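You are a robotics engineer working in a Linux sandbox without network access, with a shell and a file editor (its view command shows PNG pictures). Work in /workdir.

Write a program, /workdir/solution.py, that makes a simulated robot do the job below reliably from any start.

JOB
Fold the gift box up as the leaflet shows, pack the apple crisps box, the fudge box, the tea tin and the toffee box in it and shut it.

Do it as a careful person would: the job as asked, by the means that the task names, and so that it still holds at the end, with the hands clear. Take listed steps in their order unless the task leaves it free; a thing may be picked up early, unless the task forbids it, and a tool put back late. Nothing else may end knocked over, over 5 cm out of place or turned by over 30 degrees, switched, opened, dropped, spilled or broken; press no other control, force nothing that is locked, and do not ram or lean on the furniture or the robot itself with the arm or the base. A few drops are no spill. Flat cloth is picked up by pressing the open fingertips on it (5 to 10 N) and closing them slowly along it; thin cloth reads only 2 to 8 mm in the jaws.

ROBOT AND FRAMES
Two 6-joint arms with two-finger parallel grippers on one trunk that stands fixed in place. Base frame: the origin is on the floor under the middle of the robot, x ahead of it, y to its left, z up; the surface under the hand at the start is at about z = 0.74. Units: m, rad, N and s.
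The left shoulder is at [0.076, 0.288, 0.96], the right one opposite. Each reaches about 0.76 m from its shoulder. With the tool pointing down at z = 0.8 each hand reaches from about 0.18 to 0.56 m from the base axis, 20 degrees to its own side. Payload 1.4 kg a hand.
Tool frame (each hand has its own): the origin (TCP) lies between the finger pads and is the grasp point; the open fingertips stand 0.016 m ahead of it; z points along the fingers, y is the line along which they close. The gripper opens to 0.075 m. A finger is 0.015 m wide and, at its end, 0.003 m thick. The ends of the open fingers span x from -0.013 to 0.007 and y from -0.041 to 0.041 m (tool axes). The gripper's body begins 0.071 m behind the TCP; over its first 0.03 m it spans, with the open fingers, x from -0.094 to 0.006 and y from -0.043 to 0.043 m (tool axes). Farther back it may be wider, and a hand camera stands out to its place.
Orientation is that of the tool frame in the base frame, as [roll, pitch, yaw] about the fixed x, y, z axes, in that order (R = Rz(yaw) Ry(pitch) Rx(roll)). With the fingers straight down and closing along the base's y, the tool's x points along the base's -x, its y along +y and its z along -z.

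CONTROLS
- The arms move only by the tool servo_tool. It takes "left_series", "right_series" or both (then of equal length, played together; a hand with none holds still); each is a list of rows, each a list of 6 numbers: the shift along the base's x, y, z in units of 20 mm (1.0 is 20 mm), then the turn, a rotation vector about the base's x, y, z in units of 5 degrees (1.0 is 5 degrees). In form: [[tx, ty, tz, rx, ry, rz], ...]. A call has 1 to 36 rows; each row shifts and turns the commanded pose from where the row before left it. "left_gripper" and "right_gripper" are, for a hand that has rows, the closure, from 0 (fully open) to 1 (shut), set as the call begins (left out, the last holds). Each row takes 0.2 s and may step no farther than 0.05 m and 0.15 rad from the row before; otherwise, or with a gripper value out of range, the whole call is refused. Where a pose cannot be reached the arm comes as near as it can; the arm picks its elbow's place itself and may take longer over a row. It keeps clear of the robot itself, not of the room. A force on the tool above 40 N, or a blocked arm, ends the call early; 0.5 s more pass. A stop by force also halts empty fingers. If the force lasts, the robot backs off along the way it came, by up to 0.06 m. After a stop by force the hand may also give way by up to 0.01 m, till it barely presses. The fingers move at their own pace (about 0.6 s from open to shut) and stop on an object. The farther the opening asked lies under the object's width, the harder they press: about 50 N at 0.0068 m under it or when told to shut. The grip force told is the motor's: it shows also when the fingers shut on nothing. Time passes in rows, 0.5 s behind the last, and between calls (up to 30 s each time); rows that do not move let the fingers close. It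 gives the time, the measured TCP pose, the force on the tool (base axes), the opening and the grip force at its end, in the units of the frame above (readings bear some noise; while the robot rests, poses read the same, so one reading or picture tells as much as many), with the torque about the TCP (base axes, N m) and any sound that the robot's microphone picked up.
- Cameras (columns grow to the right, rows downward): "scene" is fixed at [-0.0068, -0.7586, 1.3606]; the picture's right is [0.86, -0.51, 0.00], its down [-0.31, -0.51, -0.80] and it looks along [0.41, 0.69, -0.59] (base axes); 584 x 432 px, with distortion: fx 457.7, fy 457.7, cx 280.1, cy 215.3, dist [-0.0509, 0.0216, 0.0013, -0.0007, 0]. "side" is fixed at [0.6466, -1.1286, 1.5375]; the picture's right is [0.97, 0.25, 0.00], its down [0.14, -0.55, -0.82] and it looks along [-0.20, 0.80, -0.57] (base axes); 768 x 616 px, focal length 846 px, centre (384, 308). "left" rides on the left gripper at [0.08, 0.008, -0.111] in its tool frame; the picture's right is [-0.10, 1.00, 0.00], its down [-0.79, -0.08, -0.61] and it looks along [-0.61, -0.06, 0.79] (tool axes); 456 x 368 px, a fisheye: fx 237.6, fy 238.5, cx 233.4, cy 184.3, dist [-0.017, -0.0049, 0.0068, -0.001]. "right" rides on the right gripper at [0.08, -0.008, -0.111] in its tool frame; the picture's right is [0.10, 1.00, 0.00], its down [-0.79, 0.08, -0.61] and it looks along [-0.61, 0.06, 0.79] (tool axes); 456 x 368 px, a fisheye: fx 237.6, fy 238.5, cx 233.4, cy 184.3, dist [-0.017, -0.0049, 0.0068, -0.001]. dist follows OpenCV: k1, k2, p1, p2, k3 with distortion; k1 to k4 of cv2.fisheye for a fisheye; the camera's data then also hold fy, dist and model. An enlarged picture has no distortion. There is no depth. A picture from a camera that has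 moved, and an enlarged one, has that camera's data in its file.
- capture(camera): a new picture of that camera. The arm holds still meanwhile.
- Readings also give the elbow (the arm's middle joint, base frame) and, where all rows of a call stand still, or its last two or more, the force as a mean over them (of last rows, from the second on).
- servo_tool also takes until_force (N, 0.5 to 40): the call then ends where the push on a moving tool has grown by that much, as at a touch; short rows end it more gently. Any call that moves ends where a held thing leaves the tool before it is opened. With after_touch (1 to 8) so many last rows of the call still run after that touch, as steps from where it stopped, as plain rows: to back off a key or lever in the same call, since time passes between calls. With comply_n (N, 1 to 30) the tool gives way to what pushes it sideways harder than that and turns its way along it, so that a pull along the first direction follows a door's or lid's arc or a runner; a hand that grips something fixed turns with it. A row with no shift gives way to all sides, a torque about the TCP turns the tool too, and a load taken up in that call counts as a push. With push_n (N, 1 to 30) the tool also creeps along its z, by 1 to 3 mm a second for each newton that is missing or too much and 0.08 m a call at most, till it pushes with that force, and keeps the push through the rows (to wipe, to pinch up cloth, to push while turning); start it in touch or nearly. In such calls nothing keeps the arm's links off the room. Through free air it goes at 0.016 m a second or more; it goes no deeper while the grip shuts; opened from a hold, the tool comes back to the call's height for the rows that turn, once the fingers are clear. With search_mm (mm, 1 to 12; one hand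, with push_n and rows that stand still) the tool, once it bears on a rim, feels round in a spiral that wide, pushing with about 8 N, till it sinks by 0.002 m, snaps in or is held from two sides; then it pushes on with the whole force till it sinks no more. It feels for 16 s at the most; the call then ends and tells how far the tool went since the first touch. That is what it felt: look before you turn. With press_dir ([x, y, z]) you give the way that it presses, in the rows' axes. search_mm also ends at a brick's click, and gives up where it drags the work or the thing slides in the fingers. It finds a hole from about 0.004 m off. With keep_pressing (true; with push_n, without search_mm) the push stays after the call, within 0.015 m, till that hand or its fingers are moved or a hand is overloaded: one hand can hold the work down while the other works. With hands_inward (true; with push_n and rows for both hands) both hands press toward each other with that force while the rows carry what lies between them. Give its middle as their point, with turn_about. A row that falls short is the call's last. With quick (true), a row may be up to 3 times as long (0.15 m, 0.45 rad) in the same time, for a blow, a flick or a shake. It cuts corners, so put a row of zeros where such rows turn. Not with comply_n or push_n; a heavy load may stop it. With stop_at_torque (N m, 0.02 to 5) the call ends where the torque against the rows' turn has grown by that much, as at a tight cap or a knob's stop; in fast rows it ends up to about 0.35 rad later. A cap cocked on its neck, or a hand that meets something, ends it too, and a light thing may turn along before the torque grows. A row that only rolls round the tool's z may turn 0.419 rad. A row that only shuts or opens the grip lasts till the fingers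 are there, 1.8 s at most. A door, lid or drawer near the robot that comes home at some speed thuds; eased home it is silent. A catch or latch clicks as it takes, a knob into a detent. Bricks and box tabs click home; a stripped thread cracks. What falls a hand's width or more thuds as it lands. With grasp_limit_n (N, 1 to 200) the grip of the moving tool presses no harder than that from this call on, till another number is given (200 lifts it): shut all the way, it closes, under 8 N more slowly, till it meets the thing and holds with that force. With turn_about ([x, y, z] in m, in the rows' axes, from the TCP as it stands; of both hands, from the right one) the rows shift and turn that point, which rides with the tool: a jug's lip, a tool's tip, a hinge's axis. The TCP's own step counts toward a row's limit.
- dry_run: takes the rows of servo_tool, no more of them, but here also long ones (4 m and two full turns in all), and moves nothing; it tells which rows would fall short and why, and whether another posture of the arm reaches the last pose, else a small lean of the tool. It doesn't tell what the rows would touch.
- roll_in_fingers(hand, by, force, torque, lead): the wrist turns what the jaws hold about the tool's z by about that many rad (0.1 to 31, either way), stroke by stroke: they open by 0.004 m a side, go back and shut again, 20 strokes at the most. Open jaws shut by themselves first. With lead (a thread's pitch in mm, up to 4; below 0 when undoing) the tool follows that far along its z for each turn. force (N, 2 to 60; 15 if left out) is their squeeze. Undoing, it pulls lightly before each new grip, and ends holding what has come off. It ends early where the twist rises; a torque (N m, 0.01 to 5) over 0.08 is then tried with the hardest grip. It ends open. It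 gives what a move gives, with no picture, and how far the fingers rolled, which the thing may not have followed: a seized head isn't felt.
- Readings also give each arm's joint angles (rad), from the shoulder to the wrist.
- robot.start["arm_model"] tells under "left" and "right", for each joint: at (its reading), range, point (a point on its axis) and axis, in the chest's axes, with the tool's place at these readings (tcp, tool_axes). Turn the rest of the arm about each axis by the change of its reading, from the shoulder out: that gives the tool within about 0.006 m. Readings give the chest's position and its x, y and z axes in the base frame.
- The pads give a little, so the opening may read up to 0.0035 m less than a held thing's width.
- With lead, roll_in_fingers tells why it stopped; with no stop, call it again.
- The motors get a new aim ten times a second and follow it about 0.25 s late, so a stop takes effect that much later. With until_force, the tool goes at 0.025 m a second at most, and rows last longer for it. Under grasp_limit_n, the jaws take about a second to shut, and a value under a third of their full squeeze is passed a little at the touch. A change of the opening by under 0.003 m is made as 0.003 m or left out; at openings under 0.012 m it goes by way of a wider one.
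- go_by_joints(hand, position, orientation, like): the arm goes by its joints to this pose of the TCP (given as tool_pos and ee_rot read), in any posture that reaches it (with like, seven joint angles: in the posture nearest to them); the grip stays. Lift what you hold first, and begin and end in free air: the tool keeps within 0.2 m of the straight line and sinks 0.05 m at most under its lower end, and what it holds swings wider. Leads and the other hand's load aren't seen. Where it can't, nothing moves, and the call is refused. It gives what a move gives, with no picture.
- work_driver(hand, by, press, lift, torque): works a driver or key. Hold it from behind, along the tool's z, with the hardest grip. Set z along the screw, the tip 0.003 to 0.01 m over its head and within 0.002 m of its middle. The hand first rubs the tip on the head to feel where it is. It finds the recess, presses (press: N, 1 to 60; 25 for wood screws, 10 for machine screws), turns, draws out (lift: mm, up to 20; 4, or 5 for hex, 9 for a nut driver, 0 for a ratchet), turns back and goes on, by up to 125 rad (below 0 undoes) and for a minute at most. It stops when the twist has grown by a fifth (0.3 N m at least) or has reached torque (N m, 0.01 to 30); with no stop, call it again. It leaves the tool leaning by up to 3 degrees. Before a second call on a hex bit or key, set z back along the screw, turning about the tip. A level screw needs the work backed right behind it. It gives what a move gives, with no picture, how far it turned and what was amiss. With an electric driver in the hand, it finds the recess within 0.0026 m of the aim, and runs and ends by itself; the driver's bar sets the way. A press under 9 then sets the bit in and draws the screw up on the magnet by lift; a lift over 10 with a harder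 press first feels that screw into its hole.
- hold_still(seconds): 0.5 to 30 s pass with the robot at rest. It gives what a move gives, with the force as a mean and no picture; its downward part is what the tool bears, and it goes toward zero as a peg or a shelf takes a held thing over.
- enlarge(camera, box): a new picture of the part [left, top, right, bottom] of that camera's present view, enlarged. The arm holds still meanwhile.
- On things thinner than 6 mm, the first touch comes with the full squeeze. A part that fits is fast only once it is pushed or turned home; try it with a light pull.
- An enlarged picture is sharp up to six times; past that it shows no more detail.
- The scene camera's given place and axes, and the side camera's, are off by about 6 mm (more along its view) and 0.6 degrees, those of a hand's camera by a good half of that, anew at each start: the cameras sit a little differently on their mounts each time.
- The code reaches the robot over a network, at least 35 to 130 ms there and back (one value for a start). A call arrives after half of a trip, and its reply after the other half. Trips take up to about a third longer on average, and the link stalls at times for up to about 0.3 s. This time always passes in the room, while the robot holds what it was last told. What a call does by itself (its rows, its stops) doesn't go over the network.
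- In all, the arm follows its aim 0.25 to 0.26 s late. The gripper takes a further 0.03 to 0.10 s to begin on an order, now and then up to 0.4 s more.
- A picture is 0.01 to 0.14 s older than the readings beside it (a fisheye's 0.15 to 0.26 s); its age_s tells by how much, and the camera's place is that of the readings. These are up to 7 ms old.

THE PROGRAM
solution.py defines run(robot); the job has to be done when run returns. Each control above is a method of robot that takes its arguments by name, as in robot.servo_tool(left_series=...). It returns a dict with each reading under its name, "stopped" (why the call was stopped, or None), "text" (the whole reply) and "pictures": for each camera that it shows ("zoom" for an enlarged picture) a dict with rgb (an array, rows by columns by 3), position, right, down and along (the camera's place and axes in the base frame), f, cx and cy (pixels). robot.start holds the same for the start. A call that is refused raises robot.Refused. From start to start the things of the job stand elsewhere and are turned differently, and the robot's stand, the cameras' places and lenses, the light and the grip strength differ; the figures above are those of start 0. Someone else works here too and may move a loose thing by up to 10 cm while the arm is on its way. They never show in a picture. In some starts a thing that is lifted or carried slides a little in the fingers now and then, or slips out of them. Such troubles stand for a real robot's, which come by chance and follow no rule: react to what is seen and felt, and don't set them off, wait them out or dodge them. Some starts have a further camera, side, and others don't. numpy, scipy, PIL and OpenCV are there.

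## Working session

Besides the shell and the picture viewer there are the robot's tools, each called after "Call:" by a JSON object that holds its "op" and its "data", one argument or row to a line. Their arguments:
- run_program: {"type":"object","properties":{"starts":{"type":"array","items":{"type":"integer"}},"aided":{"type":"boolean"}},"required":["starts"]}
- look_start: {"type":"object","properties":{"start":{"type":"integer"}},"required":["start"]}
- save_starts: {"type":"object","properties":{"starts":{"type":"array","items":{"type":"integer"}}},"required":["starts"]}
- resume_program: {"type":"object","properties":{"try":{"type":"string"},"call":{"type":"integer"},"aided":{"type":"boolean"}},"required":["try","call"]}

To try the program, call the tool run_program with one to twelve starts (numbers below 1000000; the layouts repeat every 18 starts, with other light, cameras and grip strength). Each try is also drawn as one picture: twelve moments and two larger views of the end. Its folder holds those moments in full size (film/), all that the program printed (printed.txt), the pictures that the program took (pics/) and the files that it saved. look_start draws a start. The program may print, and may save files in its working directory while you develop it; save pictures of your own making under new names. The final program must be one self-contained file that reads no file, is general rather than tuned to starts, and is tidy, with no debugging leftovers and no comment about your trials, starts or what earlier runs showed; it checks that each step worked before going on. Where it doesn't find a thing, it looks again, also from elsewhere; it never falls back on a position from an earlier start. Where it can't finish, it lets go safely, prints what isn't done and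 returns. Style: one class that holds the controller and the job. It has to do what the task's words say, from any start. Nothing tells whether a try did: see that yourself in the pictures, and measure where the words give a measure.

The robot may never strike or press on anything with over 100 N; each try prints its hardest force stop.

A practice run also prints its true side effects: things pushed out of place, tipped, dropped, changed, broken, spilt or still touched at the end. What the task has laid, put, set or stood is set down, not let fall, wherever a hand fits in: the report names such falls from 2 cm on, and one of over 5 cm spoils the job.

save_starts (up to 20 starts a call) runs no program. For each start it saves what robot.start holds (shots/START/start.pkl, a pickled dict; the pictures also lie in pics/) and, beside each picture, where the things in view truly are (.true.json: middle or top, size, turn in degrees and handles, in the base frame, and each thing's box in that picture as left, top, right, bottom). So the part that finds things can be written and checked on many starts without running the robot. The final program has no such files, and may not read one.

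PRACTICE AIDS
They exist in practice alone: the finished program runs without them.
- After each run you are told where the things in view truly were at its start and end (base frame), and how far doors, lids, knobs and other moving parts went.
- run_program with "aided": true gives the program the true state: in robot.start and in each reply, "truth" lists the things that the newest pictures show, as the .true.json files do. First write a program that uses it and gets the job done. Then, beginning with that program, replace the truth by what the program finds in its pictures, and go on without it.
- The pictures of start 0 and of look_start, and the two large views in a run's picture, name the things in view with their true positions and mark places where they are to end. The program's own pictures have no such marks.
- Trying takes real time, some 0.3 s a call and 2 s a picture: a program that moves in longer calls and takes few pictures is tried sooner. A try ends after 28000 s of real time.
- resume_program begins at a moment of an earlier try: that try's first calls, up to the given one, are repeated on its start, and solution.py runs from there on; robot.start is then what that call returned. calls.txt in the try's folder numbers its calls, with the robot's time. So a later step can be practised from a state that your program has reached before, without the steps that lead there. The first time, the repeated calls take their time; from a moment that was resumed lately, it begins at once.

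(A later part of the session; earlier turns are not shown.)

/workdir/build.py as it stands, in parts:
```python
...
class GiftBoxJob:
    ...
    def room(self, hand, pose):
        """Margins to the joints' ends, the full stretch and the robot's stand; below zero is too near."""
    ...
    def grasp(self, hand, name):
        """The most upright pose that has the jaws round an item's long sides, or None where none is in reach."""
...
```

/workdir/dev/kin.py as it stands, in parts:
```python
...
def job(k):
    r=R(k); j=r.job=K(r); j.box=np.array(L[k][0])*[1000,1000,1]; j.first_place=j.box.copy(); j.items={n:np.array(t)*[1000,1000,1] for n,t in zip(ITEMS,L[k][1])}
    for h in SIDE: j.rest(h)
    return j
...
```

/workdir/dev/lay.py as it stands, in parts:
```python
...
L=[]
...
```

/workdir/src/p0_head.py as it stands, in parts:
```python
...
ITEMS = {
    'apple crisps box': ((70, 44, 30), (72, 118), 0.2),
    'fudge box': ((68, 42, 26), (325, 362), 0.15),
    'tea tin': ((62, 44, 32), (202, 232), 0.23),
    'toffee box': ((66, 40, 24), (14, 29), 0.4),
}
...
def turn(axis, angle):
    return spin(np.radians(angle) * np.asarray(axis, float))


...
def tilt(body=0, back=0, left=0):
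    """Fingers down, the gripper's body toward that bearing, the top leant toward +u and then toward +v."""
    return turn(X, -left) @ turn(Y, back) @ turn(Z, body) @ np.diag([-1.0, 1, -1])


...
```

View /workdir/pics/m.png

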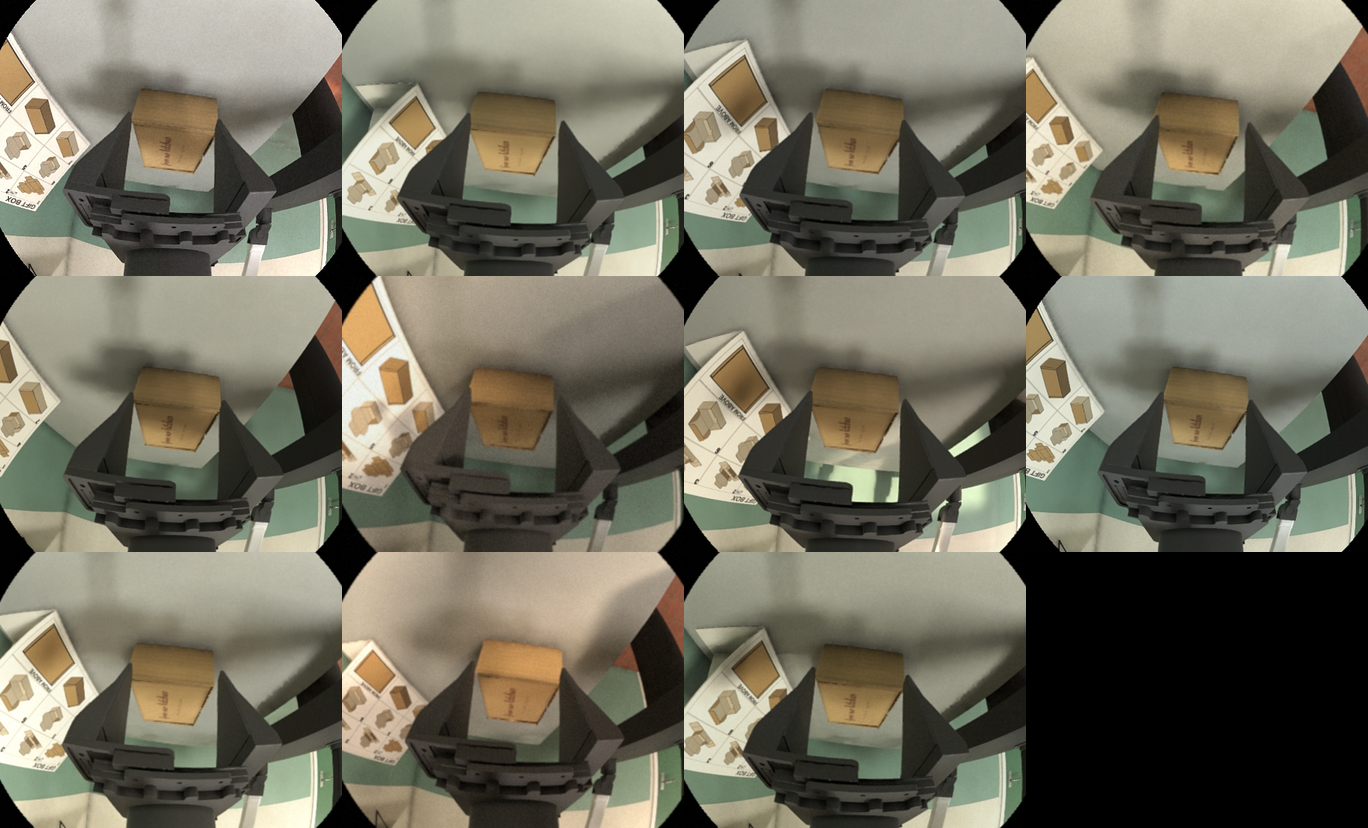

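```bash
cd /workdir; cat > dev/near.py <<'EOF'
"""share of headings for which an item near the robot can be grasped"""
import sys; sys.path[:0]=['/workdir','/workdir/dev']
from kin import *
from multiprocessing import Pool
j=job(17); N='toffee box'
def one(p):
    x,y=p; n=0
    for h in range(0,180,20):
        j.items={k:np.array([900.,900+i*100,0]) for i,k in enumerate(ITEMS)}; j.items[N]=np.array([x,y,h],float)
        n+=j.grasp('right',N) is not None
    return n
xs=range(190,311,15); ys=range(-550,-149,50)
with Pool(6) as p: R=np.reshape(p.map(one,[(x,y) for x in xs for y in ys]),(len(xs),-1))
print('   ',list(ys))
for x,r in zip(xs,R): print(x,r)
j.items[N]=np.array([236,-366,-128.]) 
for k in ITEMS:
    if k!=N: j.items[k]=np.array([900.,900,0])
for tw in (0,180):
  for back in (-16,0,16,32):
    pose=np.array([236,-366,8.]),turn(Z,-128+tw)@tilt(0,back,0); m=j.room('right',pose); print(tw,back,np.where(m<0)[0],m[m<0].round(2))
EOF
python3 dev/near.py; python3 - <<'EOF'
import sys; sys.path[:0]=['/workdir/dev']
from lay import L
import numpy as np
I=np.array([t for k in range(18) for t in L[k][1]]); I=I[np.argsort(I[:,0])][:10]; print((I*[1000,1000,1]).round())
EOF
grep -n "def tilt" -A4 src/p0_head.py; grep -n "def raised" -A8 src/p*.py | cut -d- -f3-
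```

```text
    [-550, -500, -450, -400, -350, -300, -250, -200, -150]
190 [0 0 0 0 0 0 0 0 0]
205 [3 3 3 3 1 1 1 3 3]
220 [5 5 5 5 5 5 5 5 5]
235 [7 7 7 7 7 7 7 7 7]
250 [9 9 9 9 9 9 9 9 9]
265 [9 9 9 9 9 9 9 9 9]
280 [9 9 9 9 9 9 9 9 9]
295 [9 9 9 9 9 9 9 9 9]
310 [9 9 9 9 9 9 9 9 9]
0 -16 [15] [-0.09]
0 0 [15 16] [-0.24 -0.02]
0 16 [15 16] [-0.43 -0.11]
0 32 [15 16] [-0.55 -0.19]
180 -16 [13 18 21] [-0.12 -0.19 -0.17]
180 0 [21] [-0.08]
180 16 [] []
180 32 [] []
[[ 253.  288.  -28.]
 [ 259. -307.  -44.]
 [ 262.  368. -131.]
 [ 281.  407.  106.]
 [ 305. -290.  -17.]
 [ 312.  455. -164.]
 [ 315.  445.   -5.]
 [ 328.  277.  -89.]
 [ 338. -477. -158.]
 [ 351. -291.  168.]]
122:def tilt(body=0, back=0, left=0):
123-    """Fingers down, the gripper's body toward that bearing, the top leant toward +u and then toward +v."""
124-    return turn(X, -left) @ turn(Y, back) @ turn(Z, body) @ np.diag([-1.0, 1, -1])
125-
126-
src/p3_survey.py:5:    def raised(pose, height):
        """The pose, lifted till all of the hand is above that height."""
        return shifted(pose, Z * max(0, height - (pose[0] + HULL @ pose[1].T)[:, 2].min()))

    def approach(self, hand, pose, gap=None, height=90):
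        """Go up, across above the height, and down to a pose in free air."""
        self.travel(hand, self.raised(self.aim(hand), height), self.raised(pose, height), pose, gap=gap)

    def rest(self, hand, height=90):
```

```bash
cd /workdir && cmp solution.py bak/solution_111.py && echo same && python3 -m py_compile solution.py && wc solution.py && grep -nE "open\(|np\.load|pickle|imwrite|truth|\.save\(|start ?[0-9]|trial|debug|TODO" solution.py | head -20; grep -nE "^class |^def " solution.py
```

```text
same
 1608 10235 84574 solution.py
638:                      key=lambda trial: trial.cost)
693:                        for box in boxes for start in starts), key=lambda trial: trial[3])
88:def sin(angle):
92:def cos(angle):
96:def arc(angle):
101:def unit(vector):
105:def spin(vector):
113:def turn(axis, angle):
117:def between(first, second):
122:def tilt(body=0, back=0, left=0):
127:def fingertip(orientation, toward, gap):
132:def shifted(pose, shift):
136:def backed(pose, distance):
141:def rim_points():
156:class GiftBoxJob:
1607:def run(robot):
```

```bash
cd /workdir; ls
```

```text
ALL
__pycache__
bak
build.py
dev
pics
runs
shots
solution.py
src
start0
```

```bash
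cd /workdir && cat src/p4_items.py
```

```text
    # ---------------------------------------------------------------- the items

    def hand_for(self, name):
        place = np.r_[self.items[name][:2], 0]
        return 'left' if place[1] + self.local(place)[1] > 0 else 'right'

    def neighbours(self, name):
        return [place[:2] for other, place in self.items.items() if other != name]

    def fits(self, hand, name, pose):
        """Whether the arm reaches a pose at an item, with the hand's body clear of the table and the other items."""
        hull = pose[0] + HULL[HULL[:, 2] < 0] @ pose[1].T
        floor = np.where(cdist(hull[:, :2], self.neighbours(name)).min(axis=1) < 85, 40, 10)
        return (hull[:, 2] > floor).all() and self.room(hand, pose).min() > 0

    def grasp(self, hand, name):
        """The most upright pose that has the jaws round an item's long sides, or None where none is in reach."""
        x, y, heading = self.items[name]
        inward = np.degrees(np.arctan2(y - SHOULDER[hand][1], x)) - 30 * SIDE[hand]
        options = itertools.product((0, 180), (0, -15, 15), range(-48, 49, 8), (0, -8, 8))
        costs = {(flip + twist, back, left): abs(back) / 45 + (twist / 20) ** 2 + (left / 12) ** 2
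                 + 0.05 * (1 - cos(heading + flip - inward)) for flip, twist, back, left in options}
        for (twist, back, left), cost in sorted(costs.items(), key=lambda option: option[1]):
            tip = np.array([x, y, max(6, ITEMS[name][0][2] - 16 - 9 * min(cost, 1))])
            pose = tip, turn(Z, heading + twist) @ tilt(0, back, left)
            if cost < 1.05 and self.fits(hand, name, pose):
                return pose
        return None

    def touch(self, hand, name):
        """The most upright pose in reach that has the fingertips on an item's top."""
        place = self.items[name][:2]
        away = unit(place - SHOULDER[hand][:2])
        for nearer, lean in itertools.product((0, 8, 14), range(20, 59, 2)):
            pose = (np.r_[place - away * nearer, ITEMS[name][0][2]],
                    turn(Z, np.degrees(np.arctan2(away[1], away[0]))) @ tilt(-90 * SIDE[hand], -lean))
            if self.fits(hand, name, pose):
                return pose
        raise RuntimeError('the %s is out of reach' % name)

    def space(self, name, places):
        """How clear of the blank and of the other items this item would be at these places."""
        rim = self.placed(self.frames(self.box, self.folds), RIM_HALF, RIM)[:, :2]
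        return min(cdist(places, rim).min() + 30, cdist(places, self.neighbours(name)).min(), 105)

    def drag(self, hand, name):
        """Draw an item that lies too far off toward the robot, with the fingertips on its top."""
        pose, place = self.touch(hand, name), self.items[name][:2]
        home = unit((SHOULDER[hand] - pose[0]) * [1, 1, 0])
        paths = [np.outer(np.linspace(0, 110, 12), turn(Z, angle) @ home) for angle in (0, 15, -15, 30, -30, 45, -45)]
        path = max(paths, key=lambda path: self.space(name, place + path[2:, :2])
                   - max(0, abs(place[1] + path[-1, 1]) - 480))
        self.move(hand, [shifted(pose, Z * 15)] * 3, 0, squeeze=200)
        self.move(hand, [self.loaded(hand, shifted(pose, shift), self.axes().T @ (unit(path[-1]) - Z * 3))
                         for shift in (path[0], path[0], *path, path[-1])], step=10)
        self.move(hand, [shifted(pose, path[-1] + Z * lift) for lift in (0, 40)])
        self.items[name] = self.items[name] + path[-1]

    def pick(self, hand, name):
        """Close in on an item by sight, grip it and lift it. Returns the hand's pose in the item's frame."""
        near = False
        for _ in range(16):
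            expected = self.items[name]
            pose = self.grasp(hand, name) or self.touch(hand, name)
            self.approach(hand, backed(pose, 45 if near else 120), FULL_GAP, height=45)
            misfit = self.sight(name, [self.look(hand)])
            if not near and misfit > 0.14:
                self.scout(name)
            if not (near and misfit < 0.08 and np.linalg.norm((self.items[name] - expected)[:2]) < 15):
                near = misfit < 0.1
                continue
            near, pose = False, self.grasp(hand, name)
            if not pose:
                self.drag(hand, name)
                continue
            self.move(hand, [backed(pose, 35)] * 2)
            self.settle(hand, pose)
            while self.gap(hand) - self.grip(hand, 0, rows=7, squeeze=ITEM_SQUEEZE) > 3:
                pass
            if self.holds(hand, name) and self.sight(name, [self.look(hand)]) < 0.14:
                tip, tool = self.pose(hand)
                heading = turn(Z, self.items[name][2])
                offset = heading.T @ (tip - np.r_[self.items[name][:2], 0])
                if abs(offset[0]) < 16 and offset[2] < pose[0][2] + 10:
                    self.travel(hand, backed(pose, -45 / pose[1][2, 2]))
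                    return offset * [1, 0, 1], heading.T @ tool
            self.grip(hand, FULL_GAP)
            self.move(hand, [backed(pose, 60)])
        raise RuntimeError('the %s could not be picked up' % name)

    def holds(self, hand, name):
        return -5 < self.gap(hand) - ITEMS[name][0][1] < 13

    def park(self, name):
        """Set an item down at the side, clear of the folding and easy to take again, with the wrist over the table."""
        for _ in range(4):
            hand = self.hand_for(name)
            pose = self.grasp(hand, name)
            if abs(self.items[name][1]) > 420 and pose and pose[1][2, 2] < -cos(10):
                return
            offset, tool = self.pick(hand, name)
            options = []
            for x in np.arange(max(300, self.first_place[0] - 60), 521, 15):
                for y, heading in itertools.product((445, 475), (-55, -30, 0, 125, 150, 180)):
                    place = np.array([x, y * SIDE[hand], heading * SIDE[hand]])
                    pose = np.r_[place[:2], 0] + turn(Z, place[2]) @ offset, turn(Z, place[2]) @ tool
                    space, strain = self.space(name, [place[:2]]), max(0, -self.room(hand, pose).min())
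                    overhang = max(0, abs(backed(pose, 110)[0] + pose[1] @ WRIST)[1] - 520)
                    cost = x / 50 + y / 100 - space + 300 * strain + overhang / 12 + cos(2 * heading)
                    options.append((cost, place, pose))
            _, place, pose = min(options, key=lambda option: option[0])
            self.travel(hand, shifted(pose, Z * 45))
            if self.holds(hand, name):
                self.move(hand, [shifted(pose, Z * 10), shifted(pose, -Z), shifted(pose, -Z)])
                self.grip(hand, FULL_GAP)
                self.items[name] = place
            self.travel(hand, backed(self.aim(hand), 110), gap=FULL_GAP)
            if self.sight(name, [self.look(hand)]) > 0.1:
                self.scout(name)
        self.require(abs(self.items[name][1]) > 400, 'the %s could not be set aside' % name)

    def clear_table(self):
        for hand in SIDE:
            names = [name for name in ITEMS if self.hand_for(name) == hand]
            for name in sorted(names, key=lambda name: np.linalg.norm(self.items[name][:2] - SHOULDER[hand][:2])):
                self.park(name)
            self.rest(hand)
```

```bash
cd /workdir && cat dev/near.py; ls src runs | tail -40; cat ALL; ls runs/111* | head -30
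```

```text
"""share of headings for which an item near the robot can be grasped"""
import sys; sys.path[:0]=['/workdir','/workdir/dev']
from kin import *
from multiprocessing import Pool
j=job(17); N='toffee box'
def one(p):
    x,y=p; n=0
    for h in range(0,180,20):
        j.items={k:np.array([900.,900+i*100,0]) for i,k in enumerate(ITEMS)}; j.items[N]=np.array([x,y,h],float)
        n+=j.grasp('right',N) is not None
    return n
xs=range(190,311,15); ys=range(-550,-149,50)
with Pool(6) as p: R=np.reshape(p.map(one,[(x,y) for x in xs for y in ys]),(len(xs),-1))
print('   ',list(ys))
for x,r in zip(xs,R): print(x,r)
j.items[N]=np.array([236,-366,-128.]) 
for k in ITEMS:
    if k!=N: j.items[k]=np.array([900.,900,0])
for tw in (0,180):
  for back in (-16,0,16,32):
    pose=np.array([236,-366,8.]),turn(Z,-128+tw)@tilt(0,back,0); m=j.room('right',pose); print(tw,back,np.where(m<0)[0],m[m<0].round(2))
103_start35
103_start36
103_start37
103_start38
103_start39
103_start40
103_start41
104_start27
105_start10
106_start10
107_start10
108_start10
109_start10
110_start10
111_start42
111_start43
111_start44
111_start45
111_start46
111_start47
111_start48
111_start49
111_start50
111_start51
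111_start52
111_start53

src:
dev_base.py
dev_more.py
mk.sh
p0_head.py
p1_arm.py
p2_vision.py
p3_survey.py
p4_items.py
p5_walls.py
p6_sides.py
p7_pack.py
p8_run.py
'survey','clear_table','back_ears','back_wall','front_wall','front_ears','prepare_sides','roll_sides','pack_items','shut_lid'
runs/111_start42:
calls.txt
film
film.png
pics
printed.txt
solution.py

runs/111_start43:
calls.txt
film
film.png
pics
printed.txt
solution.py

runs/111_start44:
calls.txt
film
film.png
pics
printed.txt
solution.py

runs/111_start45:
calls.txt
film
film.png
pics
printed.txt
```

```bash
cd /workdir && cat src/p0_head.py src/p1_arm.py
```

```text
"""Fold a die-cut gift box, pack four items in it and shut it.

Lengths are in mm, forces in N, moments in N m and angles in degrees (joint angles in rad).
The world frame is the robot's base frame with z = 0 on the table. The box frame has its origin in
the middle of the box's floor, u toward the lid, v to the left and z up. A pose is a pair: the point
between the fingertips and the rotation matrix of the tool.
"""
import itertools

import cv2
import numpy as np
from scipy.ndimage import map_coordinates
from scipy.optimize import least_squares
from scipy.spatial.distance import cdist
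from scipy.spatial.transform import Rotation

X, Y, Z = np.eye(3)
SIDE = {'left': 1, 'right': -1}
OTHER = {'left': 'right', 'right': 'left'}

# The robot. Points of the hand are given in the tool's axes, from between the fingertips.
TABLE = np.array([0, 0, 740.0])
TCP_TO_TIP = 16.0
FULL_GAP = 75.0
SHOULDER = {hand: np.array([60, 300.0 * side, 220]) for hand, side in SIDE.items()}
UPPER_ARM, FOREARM, WRIST_LINK = 264.0, 252.3, 74.0
WRIST = np.array([-44.4, 0, -182.0])
PALM_EDGE = np.array([6, 0, -83.0])
HULL = np.array([[x, y * side, z] for side in (-1, 1) for x, y, z in
                 ((102, 26, -116), (102, 26, -156), (-95, 62, -76), (7, 62, -76), (0, 40, 0))])
JOINT_LOW = np.array([-2.58, -1.535, 0.0, -1.294, -1.535, -2.059])
JOINT_HIGH = np.array([2.58, 2.059, 2.81, 1.776, 1.535, 2.059])
JOINT_STIFFNESS = np.array([80, 80, 80, 10, 10, 10.0])
# Expected size of an arm's errors: joint zeros, base shift and turn, camera shift and turn.
ARM_ERRORS = np.array([0.02, 0.02, 0.02, 0.05, 0.05, 0.05, 12, 12, 6, 0.01, 0.01, 0.01,
                       2.5, 2.5, 2.5, 0.007, 0.007, 0.007])
SCENE_ERRORS = np.array([6, 6, 6, 0.008, 0.008, 0.008])
# From where the left hand looks at the blank to calibrate itself: the angles of tilt(), height, and u aimed at.
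CALIBRATION_POSES = (
    (55, -20, 30, 100, 40), (45, 5, 10, 150, 60), (20, -25, 35, 160, 90), (0, -30, -10, 160, 120),
    (0, 5, 0, 100, 40), (-20, 0, 50, 120, 40), (-40, -40, 10, 120, 130), (-60, 12, 28, 100, 20),
    (-70, -15, 0, 170, 80), (-85, 10, 45, 100, 20), (-95, -35, 30, 150, 110), (-110, -10, 10, 110, 40),
)

# The blank's left half: name -> (parent, point of the crease, axis that folds it up, outline).
CARD = 3.0
PANELS = {
    'floor': (None, None, None, [(-61.5, 0), (-61.5, 103), (61.5, 103), (61.5, 0)]),
    'front': ('floor', (-61.5, 0), Y, [(-113.5, 0), (-116.5, 7), (-123.5, 10), (-123.5, 100), (-61.5, 100),
                                       (-61.5, 0)]),
    'back': ('floor', (61.5, 0), -Y, [(61.5, 0), (61.5, 100), (124.7, 100), (124.7, 0)]),
    'lid': ('back', (124.7, 0), -Y, [(124.7, 0), (124.7, 92.5), (244.1, 92.5), (244.1, 0)]),
    'flap': ('lid', (244.1, 0), -Y, [(244.1, 0), (244.1, 87), (280, 87), (294, 81), (300, 67), (300, 0)]),
    'wing': ('lid', (0, 92.5), X, [(127, 92.5), (130, 104), (138, 118), (155, 133), (178, 146), (218, 146),
                                   (235.5, 92.5)]),
    'front ear': ('front', (0, 100), X, [(-121.5, 100), (-120, 133), (-105.5, 156.5), (-68, 156.5), (-65, 153),
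                                         (-65, 100)]),
    'back ear': ('back', (0, 100), X, [(121.5, 100), (120, 133), (105.5, 156.5), (68, 156.5), (65, 153),
                                       (65, 100)]),
    'outer': ('floor', (0, 103), X, [(-62.5, 103), (-62.5, 166.3), (62.5, 166.3), (62.5, 103)]),
    'ridge': ('outer', (0, 166.3), X, [(-58, 166.3), (-58, 173.1), (58, 173.1), (58, 166.3)]),
    'inner': ('ridge', (0, 173.1), X, [(-58, 173.1), (-55.7, 233.5), (-44, 233.5), (-42, 237), (-22, 237),
                                       (-20, 233.5), (20, 233.5), (22, 237), (42, 237), (44, 233.5),
                                       (55.7, 233.5), (58, 173.1)]),
}
ACROSS = ('floor', 'front', 'back', 'lid', 'flap')
FRONT_CREASE = np.array([-61.5, 0, 1.5])
BACK_CREASE = np.array([61.5, 0, 1.5])
LID_CREASE = np.array([61.5, 0, 64.7])
SIDE_CREASE = np.array([103, 1.5])
EAR_CREASE, EAR_LENGTH, WALL_HEIGHT, LID_LENGTH = 100.0, 57.0, 63.3, 119.4
# Where the box is brought to, so that both hands reach its side walls: x, y and heading.
WORKPLACE = np.array([415.0, 0, 0])
ROLLED = 90, 85, 95  # the folds of a finished side wall: outer wall, ridge, inner wall
TABS = 4

# In packing order: name -> (length, width and height; range of hue in degrees; least saturation).
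ITEMS = {
    'apple crisps box': ((70, 44, 30), (72, 118), 0.2),
    'fudge box': ((68, 42, 26), (325, 362), 0.15),
    'tea tin': ((62, 44, 32), (202, 232), 0.23),
    'toffee box': ((66, 40, 24), (14, 29), 0.4),
}
ITEM_SQUEEZE = 5
CUBE = np.array([[x, y, z] for x in (-0.5, 0.5) for y in (-0.5, 0.5) for z in (0, 1)])


def sin(angle):
    return np.sin(np.radians(angle))


def cos(angle):
    return np.cos(np.radians(angle))


def arc(angle):
    """The unit vector of a plane at this angle."""
    return np.array([cos(angle), sin(angle)])


def unit(vector):
    return np.asarray(vector, float) / np.linalg.norm(vector)


def spin(vector):
    """The matrix of a rotation vector in rad."""
    x, y, z = vector
    size = np.sqrt(x * x + y * y + z * z) + 1e-12
    cross = np.array([[0, -z, y], [z, 0, -x], [-y, x, 0]]) / size
    return np.eye(3) + np.sin(size) * cross + (1 - np.cos(size)) * cross @ cross


def turn(axis, angle):
    return spin(np.radians(angle) * np.asarray(axis, float))


def between(first, second):
    """The rotation vector that leads from one orientation to another."""
    return Rotation.from_matrix(second @ first.T).as_rotvec()


def tilt(body=0, back=0, left=0):
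    """Fingers down, the gripper's body toward that bearing, the top leant toward +u and then toward +v."""
    return turn(X, -left) @ turn(Y, back) @ turn(Z, body) @ np.diag([-1.0, 1, -1])


def fingertip(orientation, toward, gap):
    """The tip of the finger that lies toward a direction, as a point of the hand."""
    return Y * np.sign(orientation[:, 1] @ toward) * gap / 2


def shifted(pose, shift):
    return pose[0] + shift, pose[1]


def backed(pose, distance):
    """The pose drawn back along the fingers."""
    return pose[0] - pose[1][:, 2] * distance, pose[1]


def rim_points():
    """Points round each half panel: its number, the point, the edge's direction, and whether it is straight there."""
    points = []
    for half, (*_, outline) in enumerate(2 * list(PANELS.values())):
        corners = np.c_[outline, np.zeros(len(outline))]
        for start, end in zip(corners, np.roll(corners, -1, axis=0)):
            length = np.linalg.norm(end - start)
            points += [(half, start + unit(end - start) * way, unit(end - start), 2 < way < length - 2)
                       for way in np.arange(0, length, 4)]
    return [np.array(column) for column in zip(*points)]


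RIM_HALF, RIM, RIM_ALONG, RIM_STRAIGHT = rim_points()


class GiftBoxJob:
    """The controller of the two arms and the job that it does."""

    def __init__(self, robot):
        self.robot = robot
        self.reply = robot.start
        self.errors = {hand: np.zeros(18) for hand in SIDE}
        self.scene_error = np.zeros(6)
        self.command = {hand: self.reading(hand) for hand in SIDE}
        self.adrift = set(SIDE)
        self.clicks = 0
        self.box = np.zeros(3)
        self.first_place = np.zeros(3)
        self.folds = {}
        self.items = {}
        self.ears = {}
        self.anchor = None

    # ---------------------------------------------------------------- kinematics

    @staticmethod
    def links(hand, joints):
        """The joints' places and axes, and the pose of the tool."""
        heading = spin(Z * joints[0])
        shoulder = SHOULDER[hand] + heading[:, 0] * 20
        elbow = shoulder + heading @ spin(Y * joints[1])[:, 2] * UPPER_ARM
        pitch = elbow + heading @ spin(Y * joints[1:3].sum())[:, 2] * FOREARM
        pitched = heading @ spin(Y * joints[1:4].sum())
        wrist = pitch + pitched[:, 2] * WRIST_LINK
        tool = pitched @ spin(X * joints[4]) @ spin(Z * joints[5])
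        places = np.array([SHOULDER[hand], shoulder, elbow, pitch, wrist, wrist])
        axes = np.array([Z, heading[:, 1], heading[:, 1], heading[:, 1], pitched[:, 0], tool[:, 2]])
        return places, axes, (wrist - tool @ WRIST, tool)

    @staticmethod
    def solve(hand, pose):
        """The joint angles of a pose, and by how much the arm could stretch farther."""
        wrist = pose[0] + pose[1] @ WRIST - SHOULDER[hand]
        heading = np.arctan2(wrist[1], wrist[0])
        tool = spin(-Z * heading) @ pose[1]
        yaw = -np.arcsin(np.clip(tool[1, 2], -1, 1))
        pitch = np.arctan2(tool[0, 2], tool[2, 2]) % (2 * np.pi)
        rest = (spin(Y * pitch) @ spin(X * yaw)).T @ tool
        out = np.hypot(*wrist[:2]) - 20 - WRIST_LINK * np.sin(pitch)
        up = wrist[2] - WRIST_LINK * np.cos(pitch)
        bend = (out ** 2 + up ** 2 - UPPER_ARM ** 2 - FOREARM ** 2) / (2 * UPPER_ARM * FOREARM)
        elbow = np.arccos(np.clip(bend, -1, 1))
        shoulder = np.arctan2(out, up) - np.arctan2(FOREARM * np.sin(elbow), UPPER_ARM + FOREARM * np.cos(elbow))
        joints = [heading, shoulder, elbow, pitch - shoulder - elbow, yaw, np.arctan2(rest[1, 0], rest[0, 0])]
        return np.array(joints), UPPER_ARM + FOREARM - np.hypot(out, up)

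    def truly(self, hand, reading, errors=None):
        """Where the tool is when the motors read this pose."""
        errors = self.errors[hand] if errors is None else errors
        tip, tool = self.links(hand, self.solve(hand, reading)[0] + errors[:6])[2]
        base = spin(errors[9:12])
        return SHOULDER[hand] + base @ (tip - SHOULDER[hand]) + errors[6:9], base @ tool

    def motors(self, hand, pose):
        """What the motors read when the tool truly has this pose, and the stretch that is left."""
        errors = self.errors[hand]
        base = spin(errors[9:12]).T
        tip = SHOULDER[hand] + base @ (pose[0] - errors[6:9] - SHOULDER[hand])
        joints, stretch = self.solve(hand, (tip, base @ pose[1]))
        return joints - errors[:6], stretch

    def room(self, hand, pose):
        """Margins to the joints' ends, the full stretch and the robot's stand; below zero is too near."""
        joints, stretch = self.motors(hand, pose)
        tip, tool = self.links(hand, joints)[2]
        hull = tip + HULL @ tool.T
        plate = np.maximum(hull[:, 0] - 195, hull[:, 2] - 120)
        column = np.linalg.norm((hull - SHOULDER[hand])[:, :2], axis=1) - 85
        ends = np.r_[joints - JOINT_LOW, JOINT_HIGH - joints] - 0.04
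        return np.r_[ends, (stretch - 5) / 150, plate / 150, column / 150]

    def reachable(self, hand, pose):
        """The pose, leant about the fingertips by as little as the arm needs."""
        tip, tool = pose
        for _ in range(30):
            margins = self.room(hand, (tip, tool))
            short = margins < 0
            if not short.any():
                break
            slopes = np.array([(self.room(hand, (tip, spin(axis * 0.01) @ tool)) - margins)[short] / 0.01
                               for axis in (X, Y, Z)]).T
            lean = np.linalg.solve(slopes.T @ slopes + 0.02 * np.eye(3), slopes.T @ (0.004 - margins[short]))
            tool = spin(lean * min(1, 0.05 / (np.linalg.norm(lean) + 1e-9))) @ tool
        return tip, tool

    # ---------------------------------------------------------------- poses in the box's frame

    def axes(self):
        return turn(Z, self.box[2])

    def world(self, point):
        return np.r_[self.box[:2], 0] + self.axes() @ np.asarray(point, float)

    def local(self, point):
        return self.axes().T @ (point - np.r_[self.box[:2], 0])

    def at(self, point, orientation, part=(0, 0, 0)):
        """The pose that puts a part of the hand on a point of the box's frame."""
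        tool = self.axes() @ orientation
        return self.world(point) - tool @ np.asarray(part, float), tool

    def hinged(self, pose, point, axis, angle):
        """The pose swung about a line of the box's frame."""
        centre, swing = self.world(point), turn(self.axes() @ axis, angle)
        return centre + swing @ (pose[0] - centre), swing @ pose[1]

    def loaded(self, hand, pose, force, moment=(0, 0, 0), part=(0, 0, 0)):
        """The command at which the soft arm, held at the pose, exerts this force and moment."""
        pose = self.reachable(hand, pose)
        joints = self.solve(hand, pose)[0]
        places, axes, _ = self.links(hand, joints)
        levers = (pose[0] + pose[1] @ np.asarray(part, float) - places) / 1000
        torques = np.cross(axes, levers) @ self.axes() @ force + axes @ self.axes() @ moment
        return self.links(hand, joints + torques / JOINT_STIFFNESS)[2]

    def press(self, hand, point, orientation, force, part=(0, 0, 0), moment=(0, 0, 0)):
        return self.loaded(hand, self.at(point, orientation, part), force, moment, part)

    # ---------------------------------------------------------------- readings and moves

    def reading(self, hand):
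        tool = Rotation.from_euler('xyz', self.reply[hand + '_ee_rot']).as_matrix()
        return np.array(self.reply[hand + '_tool_pos']) * 1000 - TABLE + tool[:, 2] * TCP_TO_TIP, tool

    def pose(self, hand):
        return self.truly(hand, self.reading(hand))

    def aim(self, hand):
        return self.truly(hand, self.command[hand])

    def tip(self, hand, part=(0, 0, 0)):
        """Where a part of the hand is, in the box's frame."""
        tip, tool = self.pose(hand)
        return self.local(tip + tool @ np.asarray(part, float))

    def gap(self, hand):
        return self.reply[hand + '_opening'] * 1000

    def rows(self, ways, step):
        """The hands' ways, kept abreast, as poses of the motors that lie one row apart."""
        last = {hand: self.aim(hand) for hand in ways}
        rows = {hand: [] for hand in ways}
        for index in range(max(map(len, ways.values()))):
            goal = {hand: way[min(index, len(way) - 1)] for hand, way in ways.items()}
            goal = {hand: self.reachable(hand, pose) for hand, pose in goal.items()}
            swing = {hand: between(last[hand][1], goal[hand][1]) for hand in ways}
            count = max(max(np.linalg.norm(goal[hand][0] - last[hand][0]) / step,
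                            np.linalg.norm(swing[hand]) / 0.12, 1) for hand in ways)
            for share in np.linspace(0, 1, int(np.ceil(count)) + 1)[1:]:
                for hand, (tip, tool) in last.items():
                    pose = tip + (goal[hand][0] - tip) * share, spin(swing[hand] * share) @ tool
                    rows[hand].append(self.links(hand, self.motors(hand, pose)[0])[2])
            last = goal
        return rows

    def series(self, hand, poses):
        """Poses of the motors as rows of servo_tool."""
        chain = [backed(pose, TCP_TO_TIP) for pose in [self.command[hand]] + poses]
        return [np.r_[(b[0] - a[0]) / 20, np.degrees(between(a[1], b[1])) / 5].tolist()
                for a, b in zip(chain, chain[1:])]

    def play(self, ways, gaps=None, step=15, squeeze=None):
        """Move the hands together through their poses. Returns whether they went all the way."""
        rows = self.rows(ways, step)
        options = {hand + '_gripper': float(1 - gap / FULL_GAP) for hand, gap in (gaps or {}).items()}
        if squeeze:
            options['grasp_limit_n'] = squeeze
        while any(rows.values()):
            before = dict(self.command)
            now = {hand: poses[:36] for hand, poses in rows.items()}
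            options.update({hand + '_series': self.series(hand, poses) for hand, poses in now.items()})
            self.reply, options = self.robot.servo_tool(**options), {}
            self.clicks += self.reply['text'].count('click')
            self.adrift |= {hand for hand in rows if hand + ' hand out of reach' in self.reply['text']}
            stop = self.reply['stopped']
            if not stop:
                self.command.update({hand: poses[-1] for hand, poses in now.items()})
                rows = {hand: poses[36:] for hand, poses in rows.items()}
                continue
            # A stop makes both commands the measured poses, so a hand that held still must press anew.
            self.command = {hand: self.reading(hand) for hand in SIDE}
            self.adrift = set(SIDE)
            rest = {hand: [self.truly(hand, before[hand])] for hand in SIDE if hand not in rows}
            if 'left the tool' not in stop:
                if rest:
                    self.play(rest)
                return False
            row = int(stop.split('row ')[1].split()[0])
            for hand, poses in rows.items():
                rest[hand] = [self.truly(hand, pose) for pose in poses[min(row, len(poses)) - 1:]]
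            rows = self.rows(rest, step)
        return True

    def move(self, hand, way, gap=None, **options):
        return self.play({hand: way}, None if gap is None else {hand: gap}, **options)

    def grip(self, hand, gap, rows=3, **options):
        self.move(hand, [self.aim(hand)] * rows, gap, **options)
        return self.gap(hand)

    def sweep(self, hand, start, goal):
        """A straight way for the fingertips along which the tool turns as the joints do."""
        start, goal = self.reachable(hand, start), self.reachable(hand, goal)
        first, last = self.solve(hand, start)[0], self.solve(hand, goal)[0]
        count = int(max(np.linalg.norm(goal[0] - start[0]) / 34, np.abs(last - first).max() / 0.115)) + 2
        return [(start[0] + (goal[0] - start[0]) * share, self.links(hand, first + (last - first) * share)[2][1])
                for share in np.linspace(0, 1, count)[1:-1]] + [goal]

    def travel(self, hand, *poses, gap=None):
        """Go through free air, with a short rest at each pose so that no corner is cut."""
        way, last = [], self.aim(hand)
        for pose in poses:
            way += self.sweep(hand, last, pose) + [pose]
            last = pose
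        self.require(self.move(hand, way, gap, step=35), 'the %s hand met something on its way' % hand)
        if hand in self.adrift or np.linalg.norm(self.reading(hand)[0] - self.command[hand][0]) > 7:
            self.realign(hand)

    def realign(self, hand):
        """Make the robot's commanded pose the one that is kept here again."""
        tcp, tool = backed(self.command[hand], TCP_TO_TIP)
        #D print('    realign', hand, np.round(self.reading(hand)[0] - self.command[hand][0]), hand in self.adrift)
        try:
            self.reply = self.robot.go_by_joints(hand=hand, position=((tcp + TABLE) / 1000).tolist(),
                                                 orientation=Rotation.from_matrix(tool).as_euler('xyz').tolist())
        except self.robot.Refused:
            self.command[hand] = self.reading(hand)
        self.adrift.discard(hand)

    def settle(self, hand, pose, gap=None):
        """Come to a pose in free air, and make up for what friction leaves of the way."""
        self.move(hand, [pose, pose], gap)
        for _ in range(2):
            miss = pose[0] - self.pose(hand)[0]
            if 1.5 < np.linalg.norm(miss) < 16:
                self.move(hand, [shifted(self.aim(hand), miss)])

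    @staticmethod
    def require(condition, trouble):
        if not condition:
            raise RuntimeError(trouble)
```

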